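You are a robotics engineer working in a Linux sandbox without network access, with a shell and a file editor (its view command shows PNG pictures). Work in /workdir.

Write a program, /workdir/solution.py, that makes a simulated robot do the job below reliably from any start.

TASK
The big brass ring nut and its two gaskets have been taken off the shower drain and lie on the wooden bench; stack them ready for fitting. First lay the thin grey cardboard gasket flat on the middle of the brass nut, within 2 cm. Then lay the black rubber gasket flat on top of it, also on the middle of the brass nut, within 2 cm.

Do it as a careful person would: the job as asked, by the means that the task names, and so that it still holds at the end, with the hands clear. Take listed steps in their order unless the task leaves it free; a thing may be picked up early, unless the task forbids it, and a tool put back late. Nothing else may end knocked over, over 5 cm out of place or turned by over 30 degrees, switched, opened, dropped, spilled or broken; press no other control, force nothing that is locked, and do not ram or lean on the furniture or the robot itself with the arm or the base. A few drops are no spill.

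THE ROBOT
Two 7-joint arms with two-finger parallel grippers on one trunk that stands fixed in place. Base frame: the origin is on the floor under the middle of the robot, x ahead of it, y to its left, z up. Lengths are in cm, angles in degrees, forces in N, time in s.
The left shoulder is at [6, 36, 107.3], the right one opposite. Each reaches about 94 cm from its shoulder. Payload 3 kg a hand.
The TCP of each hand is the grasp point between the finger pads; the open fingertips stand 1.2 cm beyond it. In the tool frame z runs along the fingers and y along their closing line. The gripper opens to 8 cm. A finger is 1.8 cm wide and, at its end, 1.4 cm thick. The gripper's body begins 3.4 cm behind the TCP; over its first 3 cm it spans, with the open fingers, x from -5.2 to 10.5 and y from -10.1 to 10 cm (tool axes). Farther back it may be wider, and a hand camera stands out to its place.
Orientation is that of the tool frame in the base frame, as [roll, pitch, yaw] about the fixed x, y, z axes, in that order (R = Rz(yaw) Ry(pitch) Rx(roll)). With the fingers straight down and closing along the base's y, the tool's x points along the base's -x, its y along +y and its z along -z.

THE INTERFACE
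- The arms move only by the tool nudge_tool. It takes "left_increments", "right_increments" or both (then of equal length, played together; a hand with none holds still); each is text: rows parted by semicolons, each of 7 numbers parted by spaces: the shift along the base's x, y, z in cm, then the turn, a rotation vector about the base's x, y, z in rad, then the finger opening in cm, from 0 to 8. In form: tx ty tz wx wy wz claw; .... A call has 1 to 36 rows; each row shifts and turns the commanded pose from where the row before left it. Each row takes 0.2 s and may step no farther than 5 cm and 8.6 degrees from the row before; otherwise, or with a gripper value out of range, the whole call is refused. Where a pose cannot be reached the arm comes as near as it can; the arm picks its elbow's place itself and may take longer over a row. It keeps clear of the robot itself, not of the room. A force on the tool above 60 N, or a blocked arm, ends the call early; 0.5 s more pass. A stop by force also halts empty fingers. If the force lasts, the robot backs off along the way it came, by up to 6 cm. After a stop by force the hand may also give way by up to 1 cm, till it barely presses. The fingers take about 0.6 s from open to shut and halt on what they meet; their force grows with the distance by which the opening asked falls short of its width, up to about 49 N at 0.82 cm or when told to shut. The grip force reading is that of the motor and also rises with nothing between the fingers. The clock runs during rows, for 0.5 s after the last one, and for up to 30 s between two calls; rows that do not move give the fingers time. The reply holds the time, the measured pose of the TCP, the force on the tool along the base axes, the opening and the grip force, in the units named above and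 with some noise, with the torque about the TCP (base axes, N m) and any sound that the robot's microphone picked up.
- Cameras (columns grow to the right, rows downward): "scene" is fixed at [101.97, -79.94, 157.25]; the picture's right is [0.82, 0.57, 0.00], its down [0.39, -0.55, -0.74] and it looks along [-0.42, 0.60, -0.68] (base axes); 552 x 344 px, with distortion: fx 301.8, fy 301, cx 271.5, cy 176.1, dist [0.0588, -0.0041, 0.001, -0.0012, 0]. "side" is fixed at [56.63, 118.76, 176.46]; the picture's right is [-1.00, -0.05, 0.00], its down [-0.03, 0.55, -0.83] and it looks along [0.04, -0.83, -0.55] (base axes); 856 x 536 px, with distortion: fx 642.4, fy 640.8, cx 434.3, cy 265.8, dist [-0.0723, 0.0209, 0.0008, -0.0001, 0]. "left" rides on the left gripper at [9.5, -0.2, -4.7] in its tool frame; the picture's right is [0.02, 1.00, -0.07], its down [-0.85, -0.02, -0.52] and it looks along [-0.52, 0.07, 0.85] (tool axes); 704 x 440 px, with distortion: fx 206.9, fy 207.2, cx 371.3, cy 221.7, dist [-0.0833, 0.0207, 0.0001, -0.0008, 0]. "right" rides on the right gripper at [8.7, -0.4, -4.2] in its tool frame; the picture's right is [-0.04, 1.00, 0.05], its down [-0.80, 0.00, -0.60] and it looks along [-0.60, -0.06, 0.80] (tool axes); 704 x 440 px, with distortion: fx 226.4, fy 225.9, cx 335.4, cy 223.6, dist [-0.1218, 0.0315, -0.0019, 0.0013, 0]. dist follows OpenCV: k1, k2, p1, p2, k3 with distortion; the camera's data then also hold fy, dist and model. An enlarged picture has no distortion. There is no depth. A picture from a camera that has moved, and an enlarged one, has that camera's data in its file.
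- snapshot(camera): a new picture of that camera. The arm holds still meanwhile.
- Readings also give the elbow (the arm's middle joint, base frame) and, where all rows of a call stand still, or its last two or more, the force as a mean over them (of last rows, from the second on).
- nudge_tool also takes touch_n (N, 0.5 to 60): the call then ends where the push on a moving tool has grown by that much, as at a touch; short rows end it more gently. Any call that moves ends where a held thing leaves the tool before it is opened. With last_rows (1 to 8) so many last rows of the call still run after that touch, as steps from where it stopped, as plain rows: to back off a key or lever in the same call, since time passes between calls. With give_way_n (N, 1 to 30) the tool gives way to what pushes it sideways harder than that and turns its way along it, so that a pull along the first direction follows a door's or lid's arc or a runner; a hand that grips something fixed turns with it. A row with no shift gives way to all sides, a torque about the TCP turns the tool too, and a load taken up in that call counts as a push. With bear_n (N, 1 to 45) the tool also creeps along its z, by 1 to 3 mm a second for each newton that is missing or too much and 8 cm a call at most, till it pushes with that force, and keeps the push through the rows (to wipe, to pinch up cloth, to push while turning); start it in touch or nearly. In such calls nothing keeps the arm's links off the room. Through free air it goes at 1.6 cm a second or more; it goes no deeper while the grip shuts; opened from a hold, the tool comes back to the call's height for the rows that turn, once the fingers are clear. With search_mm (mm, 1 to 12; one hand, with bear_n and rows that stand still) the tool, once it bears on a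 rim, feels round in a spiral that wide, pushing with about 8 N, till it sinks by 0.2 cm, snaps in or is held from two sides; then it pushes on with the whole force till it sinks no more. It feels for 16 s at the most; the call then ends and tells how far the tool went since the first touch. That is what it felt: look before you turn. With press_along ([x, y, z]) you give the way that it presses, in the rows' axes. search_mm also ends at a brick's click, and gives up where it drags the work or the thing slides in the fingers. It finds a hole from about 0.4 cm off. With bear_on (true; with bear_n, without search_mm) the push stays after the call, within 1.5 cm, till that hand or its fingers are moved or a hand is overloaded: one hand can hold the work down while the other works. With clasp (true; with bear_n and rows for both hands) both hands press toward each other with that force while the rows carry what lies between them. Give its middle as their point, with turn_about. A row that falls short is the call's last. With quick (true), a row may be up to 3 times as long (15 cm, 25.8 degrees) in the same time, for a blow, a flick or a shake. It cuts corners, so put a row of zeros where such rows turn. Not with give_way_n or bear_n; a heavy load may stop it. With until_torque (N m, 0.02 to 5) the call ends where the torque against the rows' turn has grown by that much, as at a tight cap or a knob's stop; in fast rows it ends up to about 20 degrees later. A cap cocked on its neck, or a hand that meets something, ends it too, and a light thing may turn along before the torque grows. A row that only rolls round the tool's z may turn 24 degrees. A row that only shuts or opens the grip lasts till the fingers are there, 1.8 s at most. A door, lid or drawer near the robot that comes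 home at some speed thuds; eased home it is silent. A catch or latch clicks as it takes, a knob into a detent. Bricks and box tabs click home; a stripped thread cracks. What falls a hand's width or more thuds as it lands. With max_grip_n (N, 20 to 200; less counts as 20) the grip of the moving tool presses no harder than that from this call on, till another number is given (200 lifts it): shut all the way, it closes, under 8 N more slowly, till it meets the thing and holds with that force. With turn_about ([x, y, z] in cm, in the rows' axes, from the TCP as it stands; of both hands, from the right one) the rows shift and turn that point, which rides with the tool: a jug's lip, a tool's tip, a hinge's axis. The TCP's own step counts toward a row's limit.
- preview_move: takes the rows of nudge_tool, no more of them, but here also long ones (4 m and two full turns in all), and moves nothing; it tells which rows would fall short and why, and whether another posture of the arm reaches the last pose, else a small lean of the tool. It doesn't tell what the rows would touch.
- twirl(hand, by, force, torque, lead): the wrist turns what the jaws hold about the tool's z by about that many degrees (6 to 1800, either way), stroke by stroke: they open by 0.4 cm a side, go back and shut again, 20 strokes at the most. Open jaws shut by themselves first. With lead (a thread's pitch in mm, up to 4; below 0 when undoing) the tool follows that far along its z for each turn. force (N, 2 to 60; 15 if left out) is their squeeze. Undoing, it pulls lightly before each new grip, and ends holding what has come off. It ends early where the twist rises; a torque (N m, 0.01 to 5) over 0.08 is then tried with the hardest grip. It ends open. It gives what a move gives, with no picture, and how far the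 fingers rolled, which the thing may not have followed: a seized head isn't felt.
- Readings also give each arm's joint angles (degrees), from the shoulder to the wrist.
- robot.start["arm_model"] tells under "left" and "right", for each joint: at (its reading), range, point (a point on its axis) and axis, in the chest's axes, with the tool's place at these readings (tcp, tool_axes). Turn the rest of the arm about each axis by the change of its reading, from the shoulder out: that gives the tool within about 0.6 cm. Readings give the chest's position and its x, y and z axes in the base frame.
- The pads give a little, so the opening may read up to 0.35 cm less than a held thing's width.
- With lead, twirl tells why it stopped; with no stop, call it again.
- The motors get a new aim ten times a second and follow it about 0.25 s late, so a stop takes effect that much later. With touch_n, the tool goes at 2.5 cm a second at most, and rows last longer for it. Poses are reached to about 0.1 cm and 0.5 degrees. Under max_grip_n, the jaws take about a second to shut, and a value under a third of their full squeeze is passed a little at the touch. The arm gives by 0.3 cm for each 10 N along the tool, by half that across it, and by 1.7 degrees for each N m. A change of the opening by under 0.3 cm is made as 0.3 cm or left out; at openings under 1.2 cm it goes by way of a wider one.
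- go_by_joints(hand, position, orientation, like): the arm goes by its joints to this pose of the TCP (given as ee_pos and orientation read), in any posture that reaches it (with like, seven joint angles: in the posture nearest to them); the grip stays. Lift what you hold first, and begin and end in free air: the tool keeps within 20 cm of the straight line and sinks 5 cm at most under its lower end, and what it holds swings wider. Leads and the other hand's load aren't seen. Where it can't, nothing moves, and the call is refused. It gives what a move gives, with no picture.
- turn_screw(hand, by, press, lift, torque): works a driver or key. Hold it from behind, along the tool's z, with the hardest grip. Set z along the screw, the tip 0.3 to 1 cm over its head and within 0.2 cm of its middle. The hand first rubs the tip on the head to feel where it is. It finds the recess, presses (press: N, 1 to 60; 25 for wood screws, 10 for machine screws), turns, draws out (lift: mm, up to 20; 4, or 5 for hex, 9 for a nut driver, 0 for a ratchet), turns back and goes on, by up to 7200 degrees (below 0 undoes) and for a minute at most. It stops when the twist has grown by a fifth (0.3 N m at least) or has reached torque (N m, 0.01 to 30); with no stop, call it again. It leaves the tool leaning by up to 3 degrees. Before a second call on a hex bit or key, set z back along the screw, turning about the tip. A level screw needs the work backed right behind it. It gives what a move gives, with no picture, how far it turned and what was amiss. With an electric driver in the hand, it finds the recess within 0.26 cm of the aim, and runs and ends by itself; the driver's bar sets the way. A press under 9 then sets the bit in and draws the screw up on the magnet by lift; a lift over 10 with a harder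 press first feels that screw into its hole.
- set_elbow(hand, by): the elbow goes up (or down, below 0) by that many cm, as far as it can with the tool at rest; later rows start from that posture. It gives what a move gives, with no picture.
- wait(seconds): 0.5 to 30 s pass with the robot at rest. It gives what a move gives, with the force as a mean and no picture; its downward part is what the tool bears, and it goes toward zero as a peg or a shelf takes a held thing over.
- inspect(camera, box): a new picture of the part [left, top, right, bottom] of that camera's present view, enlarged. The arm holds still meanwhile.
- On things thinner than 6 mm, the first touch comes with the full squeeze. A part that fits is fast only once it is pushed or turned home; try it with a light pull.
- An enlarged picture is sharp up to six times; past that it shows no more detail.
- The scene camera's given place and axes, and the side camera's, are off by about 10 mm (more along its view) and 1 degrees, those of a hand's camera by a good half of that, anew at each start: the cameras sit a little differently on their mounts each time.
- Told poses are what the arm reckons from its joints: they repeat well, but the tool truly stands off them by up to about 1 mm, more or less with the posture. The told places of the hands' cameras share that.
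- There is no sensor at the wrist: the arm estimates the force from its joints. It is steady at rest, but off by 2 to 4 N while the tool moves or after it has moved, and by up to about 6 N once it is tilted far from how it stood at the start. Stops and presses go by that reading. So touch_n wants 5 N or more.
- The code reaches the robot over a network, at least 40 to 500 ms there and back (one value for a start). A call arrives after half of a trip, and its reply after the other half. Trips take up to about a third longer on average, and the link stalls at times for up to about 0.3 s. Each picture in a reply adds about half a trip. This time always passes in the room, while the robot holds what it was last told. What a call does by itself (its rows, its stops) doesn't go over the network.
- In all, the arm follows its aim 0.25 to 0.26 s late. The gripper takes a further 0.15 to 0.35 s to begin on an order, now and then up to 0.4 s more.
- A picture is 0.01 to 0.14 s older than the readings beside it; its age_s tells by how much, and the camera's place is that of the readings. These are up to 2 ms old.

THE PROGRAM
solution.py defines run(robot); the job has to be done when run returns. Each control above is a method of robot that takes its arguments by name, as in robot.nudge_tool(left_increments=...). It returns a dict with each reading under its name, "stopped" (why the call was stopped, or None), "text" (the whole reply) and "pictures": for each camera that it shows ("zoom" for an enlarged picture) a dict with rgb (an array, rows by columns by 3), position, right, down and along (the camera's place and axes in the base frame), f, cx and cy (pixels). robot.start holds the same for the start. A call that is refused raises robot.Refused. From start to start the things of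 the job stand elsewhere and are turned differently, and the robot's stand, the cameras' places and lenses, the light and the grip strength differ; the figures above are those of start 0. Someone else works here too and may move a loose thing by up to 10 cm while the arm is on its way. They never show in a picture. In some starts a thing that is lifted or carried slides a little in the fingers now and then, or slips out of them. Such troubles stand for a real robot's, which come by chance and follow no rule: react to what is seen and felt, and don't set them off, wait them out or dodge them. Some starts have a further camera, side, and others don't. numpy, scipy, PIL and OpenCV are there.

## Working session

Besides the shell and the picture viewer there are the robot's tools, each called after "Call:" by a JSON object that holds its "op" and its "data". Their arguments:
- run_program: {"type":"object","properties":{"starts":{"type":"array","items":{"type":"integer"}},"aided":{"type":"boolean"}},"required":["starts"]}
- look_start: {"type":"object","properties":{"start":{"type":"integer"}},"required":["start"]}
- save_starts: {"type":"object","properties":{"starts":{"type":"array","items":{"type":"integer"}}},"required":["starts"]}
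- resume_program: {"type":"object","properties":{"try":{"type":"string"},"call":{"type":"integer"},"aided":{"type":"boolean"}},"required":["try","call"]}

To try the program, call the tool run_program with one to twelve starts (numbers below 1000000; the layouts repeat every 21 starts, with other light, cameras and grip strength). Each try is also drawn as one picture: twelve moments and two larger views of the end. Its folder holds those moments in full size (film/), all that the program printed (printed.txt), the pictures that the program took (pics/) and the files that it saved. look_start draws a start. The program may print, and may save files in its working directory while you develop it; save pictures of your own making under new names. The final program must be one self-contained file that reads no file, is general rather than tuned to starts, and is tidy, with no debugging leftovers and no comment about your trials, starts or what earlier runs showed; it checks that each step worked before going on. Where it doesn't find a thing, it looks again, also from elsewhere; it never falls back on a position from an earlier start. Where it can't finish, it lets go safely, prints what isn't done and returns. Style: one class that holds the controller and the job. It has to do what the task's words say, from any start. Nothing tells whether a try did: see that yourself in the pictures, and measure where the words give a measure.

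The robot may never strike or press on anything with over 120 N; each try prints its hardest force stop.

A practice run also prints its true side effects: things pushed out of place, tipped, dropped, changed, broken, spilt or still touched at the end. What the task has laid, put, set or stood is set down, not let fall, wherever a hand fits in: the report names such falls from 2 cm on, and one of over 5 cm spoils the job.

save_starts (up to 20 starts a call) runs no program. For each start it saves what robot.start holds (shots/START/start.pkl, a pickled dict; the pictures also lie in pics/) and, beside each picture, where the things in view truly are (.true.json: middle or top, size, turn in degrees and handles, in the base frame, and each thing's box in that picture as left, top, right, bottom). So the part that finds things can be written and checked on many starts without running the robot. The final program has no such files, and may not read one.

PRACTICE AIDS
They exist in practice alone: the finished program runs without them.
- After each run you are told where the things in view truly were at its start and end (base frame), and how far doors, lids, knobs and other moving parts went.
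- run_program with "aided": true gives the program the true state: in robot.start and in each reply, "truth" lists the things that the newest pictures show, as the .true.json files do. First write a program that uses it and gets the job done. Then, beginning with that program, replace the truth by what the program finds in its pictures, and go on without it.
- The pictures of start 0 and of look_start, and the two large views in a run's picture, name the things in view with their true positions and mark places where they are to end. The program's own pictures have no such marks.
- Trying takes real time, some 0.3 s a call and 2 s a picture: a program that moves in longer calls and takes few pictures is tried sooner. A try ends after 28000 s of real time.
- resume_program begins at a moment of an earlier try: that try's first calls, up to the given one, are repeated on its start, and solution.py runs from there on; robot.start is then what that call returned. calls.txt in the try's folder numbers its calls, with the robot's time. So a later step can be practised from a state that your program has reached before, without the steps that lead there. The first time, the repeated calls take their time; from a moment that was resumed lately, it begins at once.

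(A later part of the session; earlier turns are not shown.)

```bash
cd /workdir; cat dev/part2.py
```

```text
# ---------------------------------------------------------------- route finding

def cheapest_route(carry, take, rest, goals):
    """First leg of the cheapest way to a goal cell, as (grip, yaw, row, column) indices.

    carry is the cost of each held state for a cm of travel, take that of starting in it and
    rest that of setting the gasket down from it, or of picking it up again with it.
    """
    held = np.arange(carry.size).reshape(carry.shape)
    lying = carry.size + np.arange(goals.size).reshape(goals.shape)
    source = carry.size + goals.size
    links = [(source, held, take), (held, lying, rest)]
    for step in itertools.product((-1, 0, 1), repeat=3):
        if step > (0, 0, 0):
            a, b = ((..., *[slice(max(0, way * s), n + min(0, way * s)) for s, n in zip(step, carry.shape[1:])])
                    for way in (-1, 1))
            links.append((held[a], held[b], (carry[a] + carry[b]) / 2 * GRID * norm(np.multiply(step, (3, 1, 1)))))
    tail, head, cost = np.hstack([np.reshape(np.broadcast_arrays(*link), (3, -1)) for link in links])
    usable = np.isfinite(cost)
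    graph = sparse.csr_matrix((cost[usable], (np.int32(tail[usable]), np.int32(head[usable]))), (source + 1,) * 2)
    total, previous = dijkstra(graph, directed=False, indices=source, return_predecessors=True)
    ends = lying[goals & np.isfinite(total[lying])]
    if not ends.size:
        return None
    nodes = [ends[total[ends].argmin()]]
    while previous[nodes[-1]] != source:
        nodes.append(previous[nodes[-1]])
    return np.unravel_index(list(itertools.takewhile(lambda node: node < carry.size, nodes[::-1])), carry.shape)


class GasketStacker:
    """Drives the two arms and does the job."""

    def __init__(self, robot):
        self.robot, self.readings = robot, robot.start
        self.claw = dict.fromkeys(HANDS, 0.5)
        self.camera_offsets = dict.fromkeys(HANDS, np.zeros(6))
        # The bench's height as the cameras see it (at first a mere guess) and as the fingers feel it.
        self.bench, self.felt_bench = min(self.pose(hand)[2] for hand in HANDS) - 22, None
        self.radius, self.strip, self.things, self.map_is_good = USUAL_RADIUS, None, [], False
        self.places = {}
        self.heights = dict.fromkeys(RINGS, 0.0)
        self.slopes = dict.fromkeys(RINGS, np.zeros(2))
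        self.nudges = dict.fromkeys(RINGS, 0)
        self.last_moved = None

    # ------------------------------------------------------------ controller

    def tool(self, hand):
        return Rotation.from_euler("xyz", self.readings[hand + "_orientation"], degrees=True)

    def pose(self, hand):
        tcp = np.array(self.readings[hand + "_ee_pos"])
        return np.r_[tcp, wrist_yaw(hand, tcp[:2], bearing(self.tool(hand).apply([-1, 0, 0])))]

    def level(self, height):
        """The TCP's z when the fingertips are that high over the bench."""
        return (self.felt_bench or self.bench) + TIP + height

    def holds(self, hand):
        width = self.readings[hand + "_width"]
        return self.readings[hand + "_grasp_force"] > 5 and abs(width - WALL * self.radius) < 0.3

    def move(self, hand, poses=(), step=4.5, claw=None, still=0, **options):
        """Go through the poses by step cm a row, then rest for some rows. False if the move was stopped."""
        self.claw[hand] = claw or self.claw[hand]
        path = np.array([self.pose(hand), *poses])
        gaps = np.diff(path, axis=0)
        times = np.r_[0, np.maximum(norm(gaps[:, :3], axis=1) / step, abs(gaps[:, 3]) / 7.5).cumsum()]
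        ticks = np.linspace(0, times[-1], int(np.ceil(times[-1])) + 1)
        x, y, z, yaw = (np.diff(np.interp(ticks, times, column)) for column in path.T)
        rows = np.c_[x, y, z, 0 * x, 0 * y, np.radians(yaw)]
        rows[:1, 3:5] = (fingers_down(path[0, 3]) * self.tool(hand).inv()).as_rotvec()[:2].clip(-0.04, 0.04)
        rows = [" ".join(f"{value:.4f}" for value in (*row, self.claw[hand])) for row in (*rows, *np.zeros((still, 6)))]
        for first in range(0, len(rows), 36):
            self.readings = self.robot.nudge_tool(**{hand + "_increments": ";".join(rows[first:first + 36])}, **options)
            if self.readings["stopped"]:
                return False
        return True

    def rise(self, hand, z, step=4.5):
        x, y, now, yaw = self.pose(hand)
        return now > z - 0.5 or self.move(hand, [within_reach(hand, (x, y, z, yaw))], step)

    def travel(self, hand, x, y, z, yaw, claw=None):
        """Take an empty hand to a pose above everything on the bench."""
        goal = within_reach(hand, (x, y, z, yaw))
        if abs(goal - self.pose(hand)).max() < 1 and claw in (None, self.claw[hand]):
            return
        for _ in range(3):
            if self.rise(hand, z) and self.move(hand, [goal], claw=claw):
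                return
        raise RuntimeError(f"the {hand} arm is blocked")

    def park(self, hand):
        self.travel(hand, 38, 62 * HANDS[hand], self.bench + TIP + SURVEY_HEIGHT, 0)

    def go_over(self, hand, xy, yaw, height, claw):
        for other in set(HANDS) - {hand}:
            self.park(other)
        self.travel(hand, *xy, self.level(height), yaw, claw)

    def descend(self, hand, xy, yaw, height):
        """Go down through what should be free air; a touch on the way shows that the map is wrong."""
        free = self.move(hand, [(*xy, self.level(height), yaw)], step=0.5, touch_n=10)
        self.map_is_good &= free
        return free and norm(self.pose(hand)[:2] - xy) < 0.5

    def picture(self, hand, sizes=range(-1, 4)):
        """A new picture from the hand's camera, searched for rings of about the expected size."""
        pic = dict(self.robot.snapshot(camera=hand)["pictures"][hand], hand=hand)
        pic.update({key: np.array(pic[key], float) for key in ("position", "right", "down", "along")})
        pic = corrected(dict(pic, rgb=np.ascontiguousarray(pic["rgb"], np.uint8)), self.camera_offsets[hand])
        pic["clear"] = hand_mask(pic, self.pose(hand)[:3], self.tool(hand), self.readings[hand + "_width"])
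        return sight_rings(pic, self.bench, self.radius * 1.06 ** np.array(sizes))

    # ------------------------------------------------------------ looking

    def viewpoints(self, sideways=(11, 35, 59)):
        """Hand, place and yaw for looks across the strip, from its front and from its back."""
        ahead, front, back = self.strip
        return [(hand, np.array([(depth - HANDS[hand] * y * ahead[1]) / ahead[0], HANDS[hand] * y]), HANDS[hand] * yaw)
                for hand in ("right", "left")
                for depth, yaw, row in ((front + 12, 0, sideways), (back - 13, -170, sideways[::-1])) for y in row]

    def tour(self, viewpoints):
        views = []
        for hand, xy, yaw in viewpoints:
            self.go_over(hand, xy, yaw, SURVEY_HEIGHT, 0.5)
            views.append(self.picture(hand, range(-2, 3)))
        return views

    def find_bench(self):
        """Look from well above the hands' first places till a ring gives the bench's height."""
        z, views = max(self.pose(hand)[2] for hand in HANDS) + 8, []
        for x, y in ((48, 28), (58, 18), (42, 45), (60, 55)):
            for hand, side in HANDS.items():
                self.travel(hand, x, side * y, z, 0)
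                views.append(self.picture(hand, range(-5, 6)))
            bench, found = agree(views, self.bench + np.arange(-16, 12, 0.5))
            if found:
                self.bench, self.radius, places, _ = adjust(bench, found)
                self.strip = bench_edges(views, self.bench, np.array([*places.values()]))
                return views
        raise RuntimeError("no ring is in sight")

    def survey(self):
        """Find the three rings, calibrate the hand cameras on them and map the bench."""
        views, found = self.find_bench(), {}
        for viewpoints in (self.viewpoints(), self.viewpoints(FURTHER_LOOKS)):
            views += self.tour(viewpoints)
            bench, found = agree(views, self.bench + np.arange(-6, 6, 0.5))
            if len(found) == len(RINGS):
                self.bench, self.radius, self.places, self.camera_offsets = adjust(bench, found)
                return self.map_bench([corrected(pic, self.camera_offsets[pic["hand"]]) for pic in views])
        raise RuntimeError("not found: " + ", ".join(kind for kind in RINGS if kind not in found))

    def map_bench(self, views):
        rings = np.array([*self.places.values()])
        self.strip = bench_edges(views, self.bench, rings)
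        self.things = standing_things(views, self.bench, self.strip, rings)
        self.map_is_good = True

    def observe(self, hand, wanted=(), held=None):
        """Take a picture and update the rings near the hand; returns those that it shows."""
        pic, seen = self.picture(hand), set()
        eye, sights = pic["position"], pic["sights"]
        card_on_nut = self.places[CARD] - self.places[NUT]

        def near(xy):
            return norm(xy - eye[:2]) < 4 + 1.3 * (eye[2] - self.bench)

        def covered(xy):
            return norm(card_on_nut) < NUDGE_RANGE and norm(xy - self.places[RUBBER]) < NUDGE_RANGE

        for kind in (RUBBER, CARD):
            score, rays = sights.get(kind, (0, None))
            expected = kind != held and (kind in wanted or near(self.places[kind]))
            fit = expected and score > 0.48 and fit_gasket(pic, rays, self.bench, self.radius)
            if fit and near(fit[0][:2]) and not (kind == CARD and covered(fit[0][:2])):
                self.places[kind], self.heights[kind], self.slopes[kind] = fit[0][:2], fit[0][2] - self.bench, fit[1]
                seen.add(kind)
        if NUT in wanted or near(self.places[NUT]):
            guesses = [self.places[kind] for kind in (NUT, *seen)]
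            if NUT in sights:
                guesses.append(circle(on_plane(pic, sights[NUT][1], [0, 0, self.bench + 0.7]))[0])
            matches = [match_covered(pic, NUT, guess, self.bench, self.radius) for guess in guesses if near(guess)]
            score, place = max(matches, key=lambda match: match[0], default=(0, None))
            if score > 0.12:
                self.places[NUT] = place
                seen.add(NUT)
        if NUT in seen and CARD not in seen and held != CARD and covered(self.places[NUT] + card_on_nut):
            score, place = match_covered(pic, CARD, self.places[NUT] + card_on_nut, self.bench, self.radius)
            if score > -0.1:
                self.places[CARD] = place
                seen.add(CARD)
        return seen

    def confirm(self, hand, *kinds):
        """See where the rings are: from where the hand is, or else from further and further off."""
        missing = set(kinds) - self.observe(hand, kinds)
        viewpoints = self.viewpoints() + self.viewpoints(FURTHER_LOOKS)
        while missing:
            if not viewpoints:
                raise RuntimeError("no longer in sight: " + ", ".join(missing))
            viewpoints.sort(key=lambda view: -abs(view[1][1] - self.places[min(missing)][1]))
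            hand, xy, yaw = viewpoints.pop()
            self.go_over(hand, xy, yaw, SURVEY_HEIGHT, 0.5)
            missing -= self.observe(hand, missing)

    def apart(self, one, other=NUT):
        return norm(self.places[one] - self.places[other])

    def seat(self, kind):
        """Height of the face that a gasket is to lie on."""
        return self.radius * sum(THICKNESS[below] for below in RINGS[:RINGS.index(kind)])

    def seated(self, kind, within):
        height = self.heights[kind] - self.seat(kind) - THICKNESS[kind] * self.radius / 2
        return kind in self.places and self.apart(kind) < within and abs(height) < 0.6 and norm(self.slopes[kind]) < 0.12

    # ------------------------------------------------------------ planning

    def grip_point(self, middle, side, yaw, inward=0.0):
        return middle + side * (MIDLINE * self.radius - inward) * unit(yaw + 90)

    def posture_costs(self, middles):
        """For each grip, yaw and place of a held ring: how awkward it is, and whether the hand hits a thing."""
        ahead, _, back = self.strip
        yaws = YAWS.reshape(-1, *[1] * (np.ndim(middles) - 1))
        tool_x, tool_y = unit(yaws + 180), unit(yaws + 90)
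        rise = max(abs(self.level(height) + WRIST_UP - SHOULDER[2]) for height in (0, CHECK_HEIGHT))
        bulk = np.max([x * (tool_x @ ahead) + box[2] * abs(tool_y @ ahead) for box in OUTLINE for x in box[:2]], 0)
        costs, blocked = [], []
        for hand, side in GRIPS:
            tcp = self.grip_point(middles, side, yaws)
            arm = from_shoulder(hand, tcp)
            out, turn = norm(arm, axis=-1) - WRIST_BACK, HANDS[hand] * (yaws - bearing(arm))
            stretch, room = np.hypot(out, rise), back + 1 - tcp @ ahead - bulk
            possible = ((out > WRIST_REACH[0]) & (stretch < WRIST_REACH[1]) & (room > 0.3)
                        & (turn > WRIST_TURN[0]) & (turn < WRIST_TURN[1]))
            hits = np.zeros(room.shape, bool)
            for middle, radius, _, handle in self.things:
                x, y = (((middle - tcp) * axis).sum(-1) for axis in (tool_x, tool_y))
                gap = np.min([np.hypot(x - x.clip(x0, x1), y - y.clip(-half, half)) for x0, x1, half in OUTLINE], 0)
                hits |= gap - radius < 0.8
                room = np.minimum(room, gap - radius - handle)
            cost = 10 * ramp(room, 4.5, 0.5) ** 2 + ramp(stretch, WRIST_REACH[1] - 3, WRIST_REACH[1])
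            costs.append(np.where(possible, cost, np.inf))
            blocked.append(hits)
        return np.array(costs), np.array(blocked)

    def pinch_costs(self, kind):
        """Cost of each grip and yaw for a gasket as it lies: both fingers need bare bench to stand on."""
        ahead, front, _ = self.strip
        cost, blocked = self.posture_costs(self.places[kind])
        span = np.linspace(-1, 1, 7) * (PINCH_OPENING / 2 + 0.5)
        fingers = np.array([[self.grip_point(self.places[kind], side, YAWS, s) for _, side in GRIPS] for s in span])
        gap = np.min([abs(norm(fingers - self.places[other], axis=-1) - MIDLINE * self.radius)
                      for other in RINGS if other != kind], (0, 1)) - WALL * self.radius / 2 - 0.9
        footing = (fingers @ ahead).min(0) - front
        return np.where(blocked, np.inf, 12 * cost + 60 * ramp(gap, 2, 0) + 600 * ramp(gap, 0.1, -1.5)
                        + 200 * ramp(footing, 1.5, -4))

    def plan(self, kind, aside, grip=None):
        """Grip and route (x, y, height, yaw of the gasket) to the nut, to a hand-over or to a free spot."""
        ahead, front, back = self.strip
        start, nut, radius = self.places[kind], self.places[NUT], self.radius
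        along = np.array([-ahead[1], ahead[0]])
        rows = np.arange(min(0, (front - nut @ ahead) // GRID), max(1, (back - radius + 2 - nut @ ahead) / GRID))
        columns = np.arange((min(0, (start - nut) @ along) - 30) // GRID, (max(0, (start - nut) @ along) + 30) / GRID)
        cells = nut + GRID * plane(rows, columns, 0)[..., :2] @ np.array([ahead, along])
        to_start, to_nut, to_other = (norm(cells - place, axis=2) for place in
                                      (start, nut, self.places[RUBBER if kind == CARD else CARD]))
        to_edge = cells @ ahead - front
        room = np.min([back - cells @ ahead + 3] + [norm(cells - t[0], axis=2) - t[1] for t in self.things], 0) - radius

        # A gasket can slip from the fingers, so it is kept low and away from the bench's edge.
        cost, blocked = self.posture_costs(cells)
        blocked |= room < 0.4
        carry = (1 + cost + 30 * blocked + 6 * ramp(room, 3, 0.4) + 30 * ramp(to_edge, 8, 0) ** 2
                 + 2 * (to_other < 2 * radius) + 2 * (to_nut < 2 * radius + 1))
        free = (to_edge > radius + 2) & (room > 3.5) & (np.minimum(to_nut, to_other) > 2 * radius + 3)
        goals = free if aside else to_nut < GRID / 2
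        rest = np.where((free | goals) & ~blocked, 25 + 12 * cost, np.inf)
        if grip:
            take = np.full((len(GRIPS), len(YAWS)), np.inf)
            take[GRIPS.index(grip)] = 10 * abs(YAWS - self.pose(grip[0])[3])
        else:
            take = self.pinch_costs(kind)
        take = take[..., None, None] + np.where(to_start < to_start.min() + GRID / 2, 1 + 20 * to_start, np.inf)
        states = cheapest_route(carry, take, rest, goals)
        if states is None:
            raise RuntimeError(f"there is no free way for the {kind}")

        over_nut = to_nut[states[2:]] < 2 * radius + 3
        heights = SAG[kind] + np.where(over_nut, self.seat(kind) + 0.6, 0.5 if kind == RUBBER else 1.3)
        tallest = max([thing[2] for thing in self.things], default=0)
        heights[ndimage.binary_dilation(blocked[states])] = tallest + SAG[kind] + 1
        route = np.c_[cells[states[2:]], heights, YAWS[states[1]]]
        return GRIPS[states[0][0]], route

    # ------------------------------------------------------------ the job

    def pinch(self, kind, grip, yaw):
        """Stand the fingertips on the bench either side of the gasket's wall and close them gently."""
        hand, side = grip
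        xy, doubt = self.grip_point(self.places[kind], side, yaw), 0.7 if self.felt_bench else 2.6
        if not self.descend(hand, xy, yaw, doubt) or self.move(hand, [(*xy, self.level(-doubt), yaw)], 0.15, touch_n=6):
            return False
        self.move(hand, still=3, bear_n=8)
        if self.felt_bench and self.pose(hand)[2] > self.level(0.3):
            return False
        self.move(hand, claw=WALL * self.radius - 0.17, still=4, max_grip_n=20, bear_n=8)
        self.last_moved = kind
        if self.holds(hand):
            self.felt_bench = self.pose(hand)[2] - TIP
        return self.holds(hand)

    def follow(self, kind, grip, route):
        """Carry a gasket along a route, climbing before and sinking after each of its higher parts."""
        hand, side = grip
        x, y, z, yaw = self.pose(hand)
        poses = [(x, y, z, yaw)]
        for *middle, height, heading in route:
            pose = (*self.grip_point(middle, side, heading), self.level(height), heading)
            lower, higher = sorted((poses[-1], pose), key=lambda p: p[2])
            poses += [(*lower[:2], higher[2], lower[3]), pose]
        arrived = self.rise(hand, min(poses[1][2], z + 6.5), 1.2) and self.move(hand, poses[1:], 2.8)
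        x, y, _, yaw = self.pose(hand)
        self.places[kind] = self.grip_point((x, y), -side, yaw)
        return arrived and norm(self.places[kind] - route[-1, :2]) < 1.5

    def set_down(self, kind, grip, middle, seat):
        """Lower a gasket onto its seat, on an arc about its far side, which may hang and land first."""
        hand, side = grip
        _, _, z, yaw = self.pose(hand)
        length, poses = (1 + MIDLINE) * self.radius, []
        for height in np.linspace(z - self.level(seat), 0.2, 6):
            inward = length - np.sqrt(length ** 2 - min(height, SAG[kind]) ** 2)
            poses.append((*self.grip_point(middle, side, yaw, inward), self.level(seat + height), yaw))
        self.move(hand, poses, 0.5, touch_n=7)

    def deliver(self, kind, grip, route, aside):
        """Take a held gasket to the route's end, making sure of the nut before it is laid there."""
        hand = grip[0]
        for _ in range(5):
            onto_nut = norm(route[-1, :2] - self.places[NUT]) < GRID
            arrived = self.follow(kind, grip, route)
            if not self.holds(hand):
                return
            if not arrived:
                aside, self.map_is_good = True, False
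            elif not onto_nut:
                return self.set_down(kind, grip, route[-1, :2], 0)
            elif NUT not in self.observe(hand, [NUT], kind) or (kind == RUBBER and not self.seated(CARD, ALLOWED)):
                aside = True
            elif self.apart(kind) < 1.5:
                return self.set_down(kind, grip, self.places[NUT], self.seat(kind))
            route = self.plan(kind, aside, grip)[1]
        raise RuntimeError(f"the {kind} could not be carried on")

    def let_go(self, hand):
        self.move(hand, claw=PINCH_OPENING, still=3)
        self.rise(hand, self.level(CHECK_HEIGHT), 2.5)

    def bring(self, kind, aside=False):
        """One attempt to lay a gasket on the nut, or out of its way; ends with a look at the outcome."""
        grip, route = self.plan(kind, aside)
        (hand, side), yaw, before = grip, route[0, 3], dict(self.places)
        xy = self.grip_point(self.places[kind], side, yaw)
        self.go_over(hand, xy, yaw, TRAVEL_HEIGHT, PINCH_OPENING)
        if self.descend(hand, xy, yaw, HOVER_HEIGHT) and kind in self.observe(hand, [kind]):
            if all(norm(self.places[ring] - before[ring]) < 1 for ring in RINGS) and self.pinch(kind, grip, yaw):
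                self.nudges[kind] = 0
                self.deliver(kind, grip, route, aside)
        self.let_go(hand)
        at_nut = self.apart(kind) < 3 * self.radius
        self.confirm(hand, *(RINGS[:RINGS.index(kind) + 1] if at_nut else [kind]))

    def nudge(self, kind):
        """Centre a gasket that lies askew on the nut: the jaws close loosely round both their walls."""
        self.nudges[kind] += 1
        nut, offset, wall = self.places[NUT], self.apart(kind), WALL * self.radius
        cost, blocked = self.posture_costs(nut)
        facing = np.array([side * unit(YAWS + 90) @ unit(bearing(nut - self.places[kind])) for _, side in GRIPS])
        cost = np.where(blocked, np.inf, cost - 40 * (abs(facing) if offset < ALLOWED else facing))
        if not np.isfinite(cost.min()):
            raise RuntimeError("the nut is out of reach")
        grip, turn = np.unravel_index(cost.argmin(), cost.shape)
        (hand, side), yaw = GRIPS[grip], YAWS[turn]
        xy, height = self.grip_point(nut, side, yaw, max(0, offset - 2.6)), self.seat(CARD) - 0.6
        self.go_over(hand, xy, yaw, TRAVEL_HEIGHT, min(8, wall + 2 * offset + 1.6))
        ready = self.descend(hand, xy, yaw, HOVER_HEIGHT + 2) and NUT in self.observe(hand, [NUT])
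        if ready and norm(self.places[NUT] - nut) < 0.6 and self.descend(hand, xy, yaw, height):
            self.move(hand, [(*self.grip_point(nut, side, yaw), self.level(height), yaw)], 0.5)
            for claw in np.linspace(self.claw[hand], wall + 0.35, 3 + int(offset))[1:]:
                self.move(hand, claw=claw, still=1, max_grip_n=20)
        self.move(hand, claw=max(self.claw[hand], PINCH_OPENING), still=3)
        self.rise(hand, self.level(CHECK_HEIGHT), 2.5)
        self.confirm(hand, NUT, CARD, kind)

    def next_step(self):
        """Do what the stack needs next; False once it is finished."""
        rubber_on = self.apart(RUBBER) < NUDGE_RANGE
        within = {kind: ALLOWED if self.nudges[kind] > 1 else CENTRED + 0.3 * rubber_on for kind in RINGS}
        if not self.map_is_good:
            self.map_bench(self.tour(self.viewpoints()))
        elif not self.seated(CARD, within[CARD]):
            in_the_way = (self.apart(RUBBER) < 2 * self.radius
                          or self.last_moved == RUBBER and self.apart(RUBBER, CARD) < 2 * self.radius)
            if self.apart(CARD) < NUDGE_RANGE and (rubber_on or not in_the_way):
                self.nudge(CARD)
            elif in_the_way:
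                self.bring(RUBBER, aside=not self.seated(CARD, ALLOWED))
            else:
                self.bring(CARD)
        elif self.seated(RUBBER, within[RUBBER]):
            return False
        elif rubber_on:
            self.nudge(RUBBER)
        else:
            self.bring(RUBBER)
        return True

    def withdraw(self):
        """Set down whatever is still held and take both hands clear."""
        for hand in HANDS:
            if self.holds(hand):
                x, y, _, yaw = self.pose(hand)
                self.descend(hand, np.array([x, y]), yaw, 0.2)
                self.let_go(hand)
            self.park(hand)

    def run(self):
        try:
            self.survey()
            for _ in range(MAX_STEPS):
                if not self.next_step():
                    break
        except (RuntimeError, self.robot.Refused) as trouble:
            print("Stopped:", trouble)
        try:
            self.withdraw()
        except (RuntimeError, self.robot.Refused) as trouble:
            print("The hands could not be taken clear:", trouble)
        for kind in (CARD, RUBBER):
            if self.seated(kind, ALLOWED):
                print(f"The {kind} lies flat, {self.apart(kind):.1f} cm from the middle of the nut.")
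            else:
                print(f"Not done: the {kind} does not lie flat on the middle of the nut.")


def run(robot):
    GasketStacker(robot).run()
```

```bash
cd /workdir; cat dev/debug.py dev/build.sh dev/common.py dev/offline.py; ls runs
```

```text
import time as _time, pickle as _pickle, traceback as _tb
_TN={CARD:'cardboard gasket',NUT:'brass lock nut',RUBBER:'flat rubber gasket'}
def _f(a): return np.round(np.asarray(a,float),1).tolist()
class _Spy:
    def __init__(s,r): s.r=r; s.start=r.start; s.Refused=r.Refused; s.T={}; s.n=0
    def __getattr__(s,k):
        def call(**kw):
            s.n+=1; rep=getattr(s.r,k)(**kw)
            if k=='snapshot':
                t=rep.get('truth') or []
                if isinstance(t,dict): t=t.get('things',[])
                s.T={x['name']:x for x in t}
            return rep
        return call
class Dbg(GasketStacker):
    def __init__(s,r): s.out=open('log.txt','w'); super().__init__(_Spy(r))
    def log(s,*a): print('#%d t%.0f'%(s.robot.n,s.readings['clock']),*a,file=s.out,flush=True)
    def move(s,h,poses=(),step=4.5,claw=None,still=0,**o):
        ok=super().move(h,poses,step,claw,still,**o)
        if not ok and o.get('touch_n')!=6: s.log('  STOP',s.readings['stopped'][:90],_f(s.pose(h)-[0,0,s.level(0),0]),'w',s.readings[h+'_width'],'g',s.readings[h+'_grasp_force'],o)
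        elif ok and len(poses) and (norm((s.pose(h)-poses[-1])[:3])>0.4 or abs(s.pose(h)[3]-poses[-1][3])>2): s.log('  SHORT',h,_f(s.pose(h)),_f(poses[-1]),s.readings[h+'_joint angles'])
        return ok
    def picture(s,h,*a):
        p=super().picture(h,*a); s.pic=p
        _pickle.dump(dict(pic={k:v for k,v in p.items() if k not in('rgb','clear')},clear=np.packbits(p['clear']),T=s.robot.T,bench=s.bench,radius=s.radius,places=dict(s.places)),open('p%03d.pkl'%s.robot.n,'wb'))
        return p
    def map_bench(s,v):
        t=_time.process_time(); super().map_bench(v)
        s.log('map z %.2f R %.2f'%(s.bench,s.radius),{k[:4]:_f(p) for k,p in s.places.items()},'strip',_f([bearing(s.strip[0]),*s.strip[1:]]),[_f([*t_[0],*t_[1:]]) for t_ in s.things],'cpu %.1f'%(_time.process_time()-t))
    def observe(s,h,wanted=(),held=None):
        seen=super().observe(h,wanted,held); o=[]
        for k in RINGS:
            t=s.robot.T.get(_TN[k])
            if k in seen or k in wanted or k==held:
                o.append('%s%s %s h%.1f s%.2f sc%.2f'%(k[:4],'' if k in seen else '(held)' if k==held else ' MISSING',_f(s.places[k]),s.heights[k],norm(s.slopes[k]),s.pic['sights'].get(k,[0])[0])+(' [err %.2f h%.1f tilt%s]'%(norm(s.places[k]-t['centre'][:2]),t['centre'][2]-s.level(0)+TIP,t['tilt']) if t else ''))
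        s.log('  see@%.0f'%(s.pose(h)[2]-s.level(0)),' | '.join(o)); return seen
    def plan(s,kind,aside,grip=None):
        t=_time.process_time(); g,r=super().plan(kind,aside,grip)
        s.log('PLAN',kind[:4],'aside' if aside else '',g,len(r),_f(r[0]),'->',_f(r[-1]),'top %.0f'%r[:,2].max(),'edge %.1f'%((r[:,:2]@s.strip[0]).min()-s.strip[1]),'cpu %.1f'%(_time.process_time()-t)); return g,r
    def pinch(s,kind,grip,yaw):
        ok=super().pinch(kind,grip,yaw); h=grip[0]; s.log('  pinch','ok' if ok else 'MISS','z %.2f'%s.pose(h)[2],'w',s.readings[h+'_width'],'g',s.readings[h+'_grasp_force']); return ok
    def nudge(s,kind): s.log('NUDGE',kind[:4],'%.1f'%s.apart(kind)); super().nudge(kind)
def run(robot):
    d=Dbg(robot)
    try: d.run()
    except Exception: d.log(_tb.format_exc()); raise
    d.log('END')
#!/bin/bash
cd /workdir; cat dev/part1.py dev/part2.py $(for x in "$@"; do echo dev/$x.py; done) > solution.py; python3 -c "import solution"; wc -l solution.py
import pickle, json, glob, numpy as np, cv2
def load(s):
    d=pickle.load(open(f'/workdir/shots/{s}/start.pkl','rb'))
    T={}
    for f in glob.glob(f'/workdir/shots/{s}/pics/*.true.json'):
        for t in json.load(open(f))['things']: T[t['name']]=t
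    return d,T
def project(p,P):
    d=np.asarray(P,float)-np.asarray(p['position'])
    z=d@np.asarray(p['along']); zz=np.where(z>0.5,z,np.nan)
    x=d@np.asarray(p['right'])/zz; y=d@np.asarray(p['down'])/zz
    if p.get('dist') is not None:
        k1,k2,p1,p2,k3=p['dist']; r2=x*x+y*y; k=1+r2*(k1+r2*(k2+r2*k3))
        x,y=x*k+2*p1*x*y+p2*(r2+2*x*x), y*k+p1*(r2+2*y*y)+2*p2*x*y
    return np.stack([p['cx']+p['f']*x,p['cy']+p.get('fy',p['f'])*y],-1)
def top(p,z,x0=25,x1=110,y0=-90,y1=95,res=0.2):
    X,Y=np.meshgrid(np.arange(x1,x0,-res),np.arange(y1,y0,-res),indexing='ij')
    uv=np.nan_to_num(project(p,np.stack([X,Y,X*0+z],-1)),nan=-1e4).clip(-1e4,1e4).astype(np.float32)
    return cv2.remap(p['rgb'],uv[...,0],uv[...,1],cv2.INTER_LINEAR)
def grid(im,x0=25,x1=110,y0=-90,y1=95,res=0.2):
    im=im[:,:,::-1].copy()
    for x in range(int(np.ceil(x0/10)*10),int(x1),10):
        for y in range(int(np.ceil(y0/10)*10),int(y1),10):
            c=(int((y1-y)/res),int((x1-x)/res)); cv2.circle(im,c,1,(255,0,255),-1)
            if y==0: cv2.putText(im,str(x),c,0,0.35,(255,0,255),1)
            if x==50: cv2.putText(im,str(y),(c[0],c[1]+10),0,0.35,(255,255,0),1)
    return im
def pic(path):
    p=json.load(open(path[:-4]+'.json')); p={k:(np.array(v) if isinstance(v,list) else v) for k,v in p.items()}
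    p['rgb']=cv2.imread(path)[:,:,::-1].copy(); return p
def survey(s):
    return pickle.load(open(sorted(glob.glob(f'/workdir/runs/*_start{s}/survey.pkl'))[0],'rb'))
SURV=list(range(21))+[23,24,39]
import sys,time; sys.path.insert(0,'dev'); sys.path.insert(0,'.')
from common import survey,SURV
import solution as M; from solution import *; from prep import *
ims=[]
for s in (map(int,sys.argv[1:]) if sys.argv[1:] else SURV[:21]):
    S=survey(s); zt=S['T']['cardboard gasket']['foot_top_z'][0]
    class Rb: start=S['start']
    G=GasketStacker(Rb); V=[sight_rings(prep(v,M),zt,5.35*1.06**np.arange(-2,3)) for v in S['views']]
    G.bench,G.radius,G.places,off=adjust(*agree(V,zt+np.arange(-6,6,.5)))
    st=bench_edges(V[:2],G.bench,np.array([*G.places.values()]))
    G.map_bench([corrected(p,off[p['hand']]) for p in V]); out=[]
    xm=G.strip[1]+15; im=np.full((200,520,3),255,np.uint8); px=lambda p:(int(260-3*p[1]),int(100-3*(p[0]-xm)))
    a=G.strip[0]; al=np.array([-a[1],a[0]])
    for d in G.strip[1:]: cv2.line(im,px(a*d+al*90),px(a*d-al*90),(0,0,0))
    for t in G.things: cv2.circle(im,px(t[0]),int(3*t[1]),(0,0,255),-1)
    for k,p in G.places.items(): cv2.circle(im,px(p),int(3*G.radius),(0,160,255) if k==NUT else (90,90,90),2)
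    for k in (CARD,RUBBER):
        for _ in range(3):
            t0=time.time(); g,r=G.plan(k,False); out.append('%s %s%+d yaw %d..%d top %.0f edge %.1f'%(k[:4],g[0][0],g[1],r[0,3],r[-1,3],r[:,2].max(),(r[:,:2]@a).min()-G.strip[1]))
            col=(0,150,0) if g[0]=='left' else (255,0,0)
            for q in r: cv2.circle(im,px(q),1,col if q[2]<10 else (255,0,255),-1)
            for q in (r[0],r[len(r)//2],r[-1]):
                tcp=G.grip_point(q[:2],g[1],q[3])
                for x0,x1,h in OUTLINE: cv2.polylines(im,[np.array([px(tcp+x*unit(q[3]+180)+y*unit(q[3]+90)) for x,y in((x0,-h),(x1,-h),(x1,h),(x0,h))])],True,col)
            G.places[k]=r[-1,:2]
            if G.apart(k)<1: break
    cv2.putText(im,str(s),(2,15),0,0.5,(0,0,0)); ims.append(im)
    print(s,np.round([bearing(st[0])-bearing(a),st[1]-G.strip[1],st[2]-G.strip[2]],1),[np.round([*t[0],*t[1:]]).astype(int).tolist() for t in G.things],' | '.join(out),flush=True)
while len(ims)%3: ims.append(ims[0]*0)
cv2.imwrite('dev/m.png',np.vstack([np.hstack(ims[i:i+3]) for i in range(0,len(ims),3)]))
003_start0
004_start0
004_start11
004_start21
004_start5
004_start8
004_start9
005_start0
005_start8
005_start9
006_start0
006_start8
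006_start9
007_start0
007_start10
007_start8
007_start9
008_start0
008_start1
008_start10
008_start11
008_start2
008_start3
008_start4
008_start5
008_start6
008_start7
008_start8
008_start9
009_start12
009_start13
009_start14
009_start15
009_start16
009_start17
009_start18
009_start19
009_start20
009_start23
009_start24
009_start39
010_start19
010_start29
010_start38
011_start0
011_start10
011_start11
011_start29
011_start38
011_start8
012_start0
012_start19
012_start5
012_start8
```

```bash
cd /workdir; for s in 19 5 0 8; do echo == $s; cut -c1-330 runs/012_start$s/log.txt; done; ls runs/012_start5 runs/012_start5/pics | head -100
```

```text
== 19
#32 t60 map z 82.15 R 5.71 {'bras': [69.1, 8.6], 'card': [69.8, 59.6], 'rubb': [75.9, -9.3]} strip [0.0, 59.5, 93.0] [[79.0, -28.8, 3.4, 17.0, 0.0]] cpu 6.0
#32 t60 PLAN card  ('left', -1) 35 [69.1, 59.6, 2.2, 60.0] -> [69.1, 8.6, 2.9, 60.0] top 3 edge 9.6 cpu 0.1
#35 t82   see@7 card [69.7, 59.4] h0.2 s0.01 sc0.89 [err 0.09 h0.4 tilt0]
#39 t93   pinch ok z 83.69 w 1.22 g 16.2
#42 t99   see@3 bras [69.0, 8.5] h0.0 s0.00 sc0.51 [err 0.11 h0.7 tilt0] | card(held) [69.1, 8.6] h0.2 s0.01 sc0.00 [err 0.12 h2.9 tilt1]
#46 t104   see@13 bras [68.8, 8.5] h0.0 s0.00 sc0.42 [err 0.18 h0.7 tilt0] | card MISSING [69.1, 8.6] h0.2 s0.01 sc0.85 [err 0.18 h1.4 tilt0] | rubb [75.8, -9.3] h0.1 s0.01 sc0.62 [err 0.10 h0.2 tilt0]
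#49 t114   see@27 bras [69.2, 8.5] h0.0 s0.00 sc0.00 [err 0.27 h0.7 tilt0] | card [69.2, 8.5] h1.7 s0.04 sc0.80 [err 0.05 h1.4 tilt0] | rubb [75.8, -9.4] h0.0 s0.01 sc0.90 [err 0.16 h0.2 tilt0]
#49 t114 PLAN rubb  ('right', -1) 13 [75.2, -9.5, 4.8, -30.0] -> [69.2, 8.5, 6.4, -30.0] top 6 edge 9.7 cpu 0.1
#53 t130   see@6 rubb [75.9, -9.3] h0.1 s0.01 sc0.95 [err 0.04 h0.2 tilt0]
#57 t140   pinch ok z 83.69 w 1.23 g 9.7
#58 t142   SHORT right [73.3, -13.6, 88.0, -30.0] [73.4, -13.6, 88.5, -30.0] [7.5, 41.5, 13.5, 87.2, -11.3, 52.6, 54.6]
#60 t144   see@6 bras [69.2, 9.4] h0.0 s0.00 sc0.51 [err 0.29 h0.7 tilt0] | card [67.4, 14.8] h1.1 s0.18 sc0.61 [err 0.06 h1.0 tilt10] | rubb(held) [69.3, 8.4] h0.1 s0.01 sc0.39 [err 0.75 h4.8 tilt33]
#60 t144 PLAN rubb aside ('right', -1) 10 [69.2, 7.9, 6.4, -30.0] -> [69.2, -5.6, 4.8, -30.0] top 6 edge 9.7 cpu 0.1
#65 t154   see@13 bras [69.0, 9.4] h0.0 s0.00 sc0.74 [err 0.18 h0.7 tilt0] | card MISSING [67.4, 14.8] h1.1 s0.18 sc0.47 [err 0.06 h1.0 tilt10] | rubb [69.3, -5.5] h0.2 s0.01 sc0.94 [err 0.03 h0.2 tilt0]
#69 t166   see@27 bras [69.2, 9.3] h0.0 s0.00 sc0.55 [err 0.28 h0.7 tilt0] | card [67.5, 14.7] h1.1 s0.17 sc0.84 [err 0.06 h1.0 tilt10] | rubb [69.2, -5.6] h0.0 s0.01 sc0.89 [err 0.13 h0.2 tilt0]
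#69 t166 PLAN card  ('left', -1) 4 [67.7, 13.8, 2.9, -135.0] -> [69.2, 9.3, 2.9, -135.0] top 3 edge 8.2 cpu 0.1
#72 t175   see@6 bras [69.1, 9.2] h0.0 s0.00 sc0.63 [err 0.10 h0.7 tilt0] | card [67.5, 14.6] h1.1 s0.16 sc0.69 [err 0.12 h1.0 tilt10]
#76 t185   pinch ok z 83.73 w 1.2 g 15.4
#79 t188   see@3 bras [69.1, 9.3] h0.0 s0.00 sc0.52 [err 0.10 h0.7 tilt0] | card(held) [69.2, 9.4] h1.1 s0.16 sc0.00 [err 0.13 h3.9 tilt10]
#83 t194   see@13 bras [69.2, 9.3] h0.0 s0.00 sc0.43 [err 0.26 h0.7 tilt0] | card MISSING [69.2, 9.4] h1.1 s0.16 sc0.83 [err 0.15 h1.4 tilt0] | rubb [69.3, -5.7] h0.1 s0.01 sc0.94 [err 0.20 h0.2 tilt0]
#86 t199   see@27 bras [69.2, 9.3] h0.0 s0.00 sc0.00 [err 0.26 h0.7 tilt0] | card [69.3, 9.3] h1.8 s0.03 sc0.83 [err 0.15 h1.4 tilt0] | rubb [69.2, -5.6] h0.0 s0.00 sc0.89 [err 0.16 h0.2 tilt0]
#86 t199 PLAN rubb  ('right', -1) 11 [69.2, -5.7, 4.8, 0.0] -> [69.2, 9.3, 6.4, 0.0] top 6 edge 9.7 cpu 0.1
#90 t215   see@6 rubb [69.3, -5.5] h0.2 s0.01 sc0.95 [err 0.05 h0.2 tilt0]
#94 t225   pinch ok z 83.68 w 1.25 g 8.9
#97 t229   see@6 bras [69.0, 9.3] h0.0 s0.00 sc0.00 [err 0.08 h0.7 tilt0] | card [69.3, 9.3] h1.8 s0.03 sc0.37 [err 0.15 h1.4 tilt0] | rubb(held) [69.3, 9.2] h0.2 s0.01 sc0.34 [err 0.10 h5.8 tilt11]
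#101 t236   see@13 bras [69.0, 9.3] h0.0 s0.00 sc0.39 [err 0.08 h0.7 tilt0] | card [69.5, 9.5] h1.8 s0.03 sc0.00 [err 0.47 h1.4 tilt0] | rubb [69.1, 9.3] h1.8 s0.03 sc0.91 [err 0.06 h1.7 tilt0]
#103 t243 END
== 5
#32 t48 map z 78.33 R 5.35 {'bras': [75.2, -11.0], 'card': [61.2, 5.6], 'rubb': [58.0, -14.0]} strip [-6.5, 52.5, 83.5] [[62.3, -38.0, 6.7, 12.2, 0.0]] cpu 7.8
#32 t48 PLAN card  ('right', -1) 12 [60.5, 5.7, 2.2, -15.0] -> [75.2, -11.0, 2.8, -15.0] top 3 edge 7.0 cpu 0.1
#36 t71   see@6 card [61.2, 5.5] h0.2 s0.01 sc0.89 [err 0.11 h0.1 tilt0] | rubb [57.9, -13.9] h0.3 s0.01 sc0.87 [err 0.18 h0.2 tilt0]
#40 t82   pinch ok z 79.57 w 1.16 g 24.7
#41 t83   SHORT right [60.0, 0.9, 81.4, -14.9] [60.1, 1.0, 81.8, -15.0] [13.2, 41.4, 22.9, 102.0, -22.8, 41.2, 63.2]
#43 t85   see@3 bras [75.3, -11.0] h0.0 s0.00 sc0.48 [err 0.13 h0.6 tilt0] | card(held) [75.2, -10.9] h0.2 s0.01 sc0.33 [err 0.16 h2.8 tilt1]
#47 t90   see@13 bras [75.3, -11.1] h0.0 s0.00 sc0.00 [err 0.13 h0.6 tilt0] | card [75.1, -10.9] h1.8 s0.04 sc0.78 [err 0.03 h1.3 tilt0]
#47 t90 PLAN rubb  ('right', 1) 12 [58.4, -13.7, 4.8, 0.0] -> [75.3, -11.1, 6.3, 0.0] top 6 edge 7.1 cpu 0.0
#51 t99   see@6 rubb [58.0, -13.9] h0.4 s0.03 sc0.87 [err 0.17 h0.1 tilt0]
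#55 t108   pinch ok z 79.59 w 1.16 g 14.4
#58 t112   see@6 bras [75.3, -11.1] h0.0 s0.00 sc0.00 [err 0.13 h0.6 tilt0] | card [75.3, -10.9] h1.8 s0.04 sc0.00 [err 0.23 h1.3 tilt0] | rubb(held) [75.3, -11.0] h0.4 s0.03 sc0.00 [err 0.34 h5.0 tilt21]
#62 t118   see@13 bras [75.4, -11.0] h0.0 s0.00 sc0.00 [err 0.18 h0.6 tilt0] | card [75.2, -11.2] h1.8 s0.04 sc0.00 [err 0.15 h1.3 tilt0] | rubb [75.8, -11.0] h1.6 s0.07 sc0.76 [err 0.47 h1.5 tilt0]
#64 t123 END
== 0
#32 t60 map z 84.20 R 5.77 {'bras': [77.5, -16.2], 'card': [71.1, 27.3], 'rubb': [73.7, -51.5]} strip [-0.5, 58.5, 92.5] [[84.3, 9.5, 3.2, 17.0, 0.0]] cpu 6.1
#32 t60 PLAN card  ('left', -1) 21 [70.4, 27.4, 2.2, -75.0] -> [70.1, -2.6, 2.2, -75.0] top 2 edge 11.7 cpu 0.1
#35 t78   see@7 card [71.3, 27.3] h0.1 s0.00 sc0.93 [err 0.24 h0.1 tilt0]
#39 t90   pinch ok z 85.55 w 1.23 g 17.6
#41 t94   STOP stopped in row 12 (left hand): the held thing left the tool; the commanded pose is now the [65.2, -3.4, 2.2, -75.0] w 1.54 g 0.0 {}
#44 t98   see@13 bras [77.7, -16.2] h0.0 s0.00 sc0.53 [err 0.18 h0.6 tilt0] | card [70.3, 2.6] h0.1 s0.03 sc0.71 [err 0.27 h-0.1 tilt0]
#44 t98 PLAN card  ('right', -1) 13 [70.4, 1.9, 2.2, 15.0] -> [77.7, -16.2, 2.9, 15.0] top 3 edge 10.4 cpu 0.1
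#49 t116   see@6 bras [77.5, -16.2] h0.0 s0.00 sc0.84 [err 0.16 h0.6 tilt0] | card [70.0, 2.4] h0.1 s0.01 sc0.86 [err 0.07 h-0.1 tilt0]
#53 t126   pinch ok z 85.55 w 1.23 g 16.3
#55 t129   STOP stopped in row 6 (right hand): the held thing left the tool; the commanded pose is now the [71.6, -13.5, 2.9, 15.2] w 1.05 g 0.0 {}
#58 t133   see@13 bras [77.6, -16.2] h0.0 s0.00 sc0.89 [err 0.08 h0.6 tilt0] | card [70.4, -4.9] h0.0 s0.01 sc0.90 [err 0.14 h-0.1 tilt0]
#58 t133 PLAN card  ('right', -1) 9 [70.2, -4.2, 2.9, -15.0] -> [77.6, -16.2, 2.9, -15.0] top 3 edge 10.2 cpu 0.1
#62 t143   see@7 card [70.4, -4.9] h0.1 s0.01 sc0.93 [err 0.12 h-0.1 tilt0]
#66 t153   pinch ok z 85.55 w 1.23 g 16.6
#68 t157   STOP stopped in row 7 (right hand): the held thing left the tool; the commanded pose is now the [75.9, -20.7, 2.9, -14.7] w 1.05 g 0.1 {}
#71 t160   see@13 bras [77.6, -16.2] h0.0 s0.00 sc0.68 [err 0.08 h0.6 tilt0] | card [73.6, -12.3] h0.9 s0.16 sc0.72 [err 0.16 h0.9 tilt10]
#71 t160 PLAN card  ('right', -1) 4 [73.1, -11.7, 2.9, 195.0] -> [77.6, -16.2, 2.9, 195.0] top 3 edge 14.7 cpu 0.1
#75 t176   see@7 bras [77.7, -16.1] h0.0 s0.00 sc0.62 [err 0.19 h0.6 tilt0] | card [73.7, -12.3] h1.3 s0.19 sc0.49 [err 0.19 h0.9 tilt10]
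#79 t186   pinch ok z 85.57 w 1.23 g 19.5
#82 t189   see@3 bras [77.7, -16.1] h0.0 s0.00 sc0.43 [err 0.19 h0.5 tilt0] | card(held) [77.6, -16.2] h1.3 s0.19 sc0.00 [err 0.20 h3.7 tilt9]
#86 t194   see@13 bras [77.7, -16.1] h0.0 s0.00 sc0.39 [err 0.19 h0.5 tilt0] | card MISSING [77.6, -16.2] h1.3 s0.19 sc0.74 [err 0.02 h1.3 tilt0]
#89 t198   see@27 card [77.8, -16.0] h2.1 s0.01 sc0.75 [err 0.23 h1.3 tilt0] | rubb [73.7, -51.5] h0.1 s0.00 sc0.58 [err 0.08 h0.0 tilt0]
#89 t198 PLAN rubb  ('right', -1) 25 [74.4, -52.1, 4.8, 15.0] -> [77.7, -16.1, 6.5, 15.0] top 6 edge 16.3 cpu 0.1
#92 t210   see@6 rubb [73.7, -51.5] h0.1 s0.01 sc0.97 [err 0.11 h0.0 tilt0]
#96 t220   pinch ok z 85.56 w 1.23 g 17.3
#99 t226   see@6 bras [77.5, -16.1] h0.0 s0.00 sc0.00 [err 0.21 h0.5 tilt0] | card [77.6, -16.0] h2.1 s0.01 sc0.35 [err 0.17 h1.3 tilt0] | rubb(held) [77.7, -16.1] h0.1 s0.01 sc0.00 [err 0.37 h4.8 tilt24]
#103 t233   see@13 bras [77.6, -16.2] h0.0 s0.00 sc0.35 [err 0.09 h0.5 tilt0] | card [77.8, -16.1] h2.1 s0.01 sc0.00 [err 0.16 h1.3 tilt0] | rubb [77.7, -16.1] h1.5 s0.04 sc0.85 [err 0.26 h1.6 tilt0]
#105 t239 END
== 8
#32 t62 map z 73.43 R 4.99 {'bras': [58.9, 12.6], 'card': [53.2, 32.1], 'rubb': [67.6, -3.4]} strip [6.0, 52.0, 80.5] [[73.3, -23.2, 6.0, 10.4, 0.0]] cpu 7.3
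#32 t62 PLAN card  ('left', -1) 15 [53.9, 31.7, 2.2, 60.0] -> [58.9, 12.6, 2.7, 60.0] top 3 edge 4.9 cpu 0.1
#35 t84   see@6 card [53.3, 32.2] h0.0 s0.02 sc0.81 [err 0.07 h0.3 tilt0]
#39 t96   pinch ok z 74.83 w 1.09 g 20.4
#40 t97   SHORT left [57.0, 30.0, 76.5, 60.1] [57.2, 30.0, 77.0, 60.2] [10.6, 29.0, -3.2, 132.1, 4.1, 19.5, 64.0]
#42 t100   see@3 bras [58.9, 12.6] h0.0 s0.00 sc0.46 [err 0.02 h0.6 tilt0] | card(held) [58.9, 12.6] h0.0 s0.02 sc0.30 [err 0.07 h2.8 tilt0]
#46 t106   see@13 bras [58.7, 12.4] h0.0 s0.00 sc0.38 [err 0.28 h0.6 tilt0] | card [58.9, 12.6] h1.6 s0.02 sc0.91 [err 0.14 h1.3 tilt0] | rubb [67.5, -3.4] h0.2 s0.01 sc0.50 [err 0.13 h0.2 tilt0]
#46 t106 PLAN rubb  ('right', -1) 12 [67.9, -3.2, 4.8, -30.0] -> [58.7, 12.4, 6.3, -30.0] top 6 edge 7.7 cpu 0.1
#51 t124   see@6 rubb [67.5, -3.3] h0.2 s0.00 sc0.95 [err 0.08 h0.2 tilt0]
#55 t134   pinch MISS z 74.85 w 1.12 g 4.1
#58 t138   see@13 rubb [67.6, -3.3] h0.2 s0.01 sc0.92 [err 0.14 h0.2 tilt0]
#58 t138 PLAN rubb  ('right', -1) 12 [67.9, -3.2, 4.8, -30.0] -> [58.7, 12.4, 6.3, -30.0] top 6 edge 7.7 cpu 0.1
#62 t148   see@7 rubb [67.6, -3.2] h0.1 s0.01 sc0.94 [err 0.15 h0.2 tilt0]
#66 t158   pinch ok z 74.86 w 1.12 g 6.6
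#67 t160   SHORT right [65.4, -7.2, 79.3, -30.0] [65.5, -7.0, 79.7, -29.9] [5.4, 44.9, 22.4, 99.5, -24.4, 40.5, 70.7]
#69 t162   see@6 bras [58.7, 12.8] h0.0 s0.00 sc0.00 [err 0.25 h0.5 tilt0] | card [58.9, 12.8] h1.6 s0.02 sc0.44 [err 0.11 h1.2 tilt0] | rubb(held) [58.7, 12.5] h0.1 s0.01 sc0.00 [err 0.47 h5.0 tilt34]
#70 t165   STOP stopped in row 8 (right hand): the held thing left the tool; the commanded pose is now the [56.7, 9.3, 4.3, -30.0] w 0.85 g 0.1 {'touch_n': 7}
#73 t169   see@13 bras [58.9, 12.5] h0.0 s0.00 sc0.00 [err 0.11 h0.5 tilt0] | card [59.1, 13.1] h1.6 s0.02 sc0.49 [err 0.21 h1.2 tilt0] | rubb [57.9, 13.5] h1.4 s0.08 sc0.85 [err 0.10 h1.4 tilt0]
#73 t169 NUDGE rubb 1.4
#78 t187   see@9 bras [59.2, 12.6] h0.0 s0.00 sc0.32 [err 0.26 h0.5 tilt0] | card [59.0, 12.8] h1.6 s0.02 sc0.48 [err 0.15 h1.2 tilt0]
#86 t205   see@13 bras [59.4, 12.6] h0.0 s0.00 sc0.00 [err 0.46 h0.5 tilt0] | card [59.6, 12.2] h1.6 s0.02 sc0.45 [err 0.15 h1.2 tilt0] | rubb MISSING [57.9, 13.5] h1.4 s0.08 sc0.65 [err 0.94 h1.4 tilt0]
#89 t209   see@27 rubb [58.5, 12.8] h0.8 s0.15 sc0.52 [err 0.04 h1.4 tilt0]
#89 t209 NUDGE rubb 0.9
#92 t219   see@9 bras [59.2, 12.8] h0.0 s0.00 sc0.00 [err 0.30 h0.5 tilt0] | card [59.6, 12.2] h1.6 s0.02 sc0.43 [err 0.15 h1.2 tilt0] | rubb [58.5, 12.6] h1.1 s0.08 sc0.70 [err 0.17 h1.4 tilt0]
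#99 t232   see@13 bras [59.4, 12.6] h0.0 s0.00 sc0.50 [err 0.12 h0.5 tilt0] | card [59.2, 11.8] h1.6 s0.02 sc0.00 [err 0.23 h1.2 tilt0] | rubb MISSING [58.5, 12.6] h1.1 s0.08 sc0.77 [err 1.10 h1.4 tilt0]
#102 t237   see@27 bras [59.6, 12.0] h0.0 s0.00 sc0.00 [err 0.65 h0.5 tilt0] | card [59.2, 11.6] h1.6 s0.02 sc0.00 [err 0.30 h1.2 tilt0] | rubb [59.8, 12.0] h1.5 s0.09 sc0.68 [err 0.35 h1.4 tilt0]
#103 t243 END
runs/012_start5:
calls.txt
film
film.png
log.txt
p003.pkl
p006.pkl
p009.pkl
p011.pkl
p013.pkl
p015.pkl
p017.pkl
p019.pkl
p022.pkl
p024.pkl
p026.pkl
p028.pkl
p030.pkl
p032.pkl
p036.pkl
p043.pkl
p047.pkl
p051.pkl
p058.pkl
p062.pkl
pics
printed.txt
solution.py

runs/012_start5/pics:
000_left.json
000_left.png
000_right.json
000_right.png
000_scene.json
000_scene.png
000_side.json
000_side.png
003_left.json
003_left.png
007_right.json
007_right.png
010_right.json
010_right.png
013_right.json
013_right.png
015_right.json
015_right.png
018_right.json
018_right.png
020_right.json
020_right.png
022_right.json
022_right.png
026_left.json
026_left.png
029_left.json
029_left.png
031_left.json
031_left.png
034_left.json
034_left.png
036_left.json
036_left.png
038_left.json
038_left.png
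044_right.json
044_right.png
053_right.json
053_right.png
057_right.json
057_right.png
063_right.json
063_right.png
072_right.json
072_right.png
077_right.json
077_right.png
```

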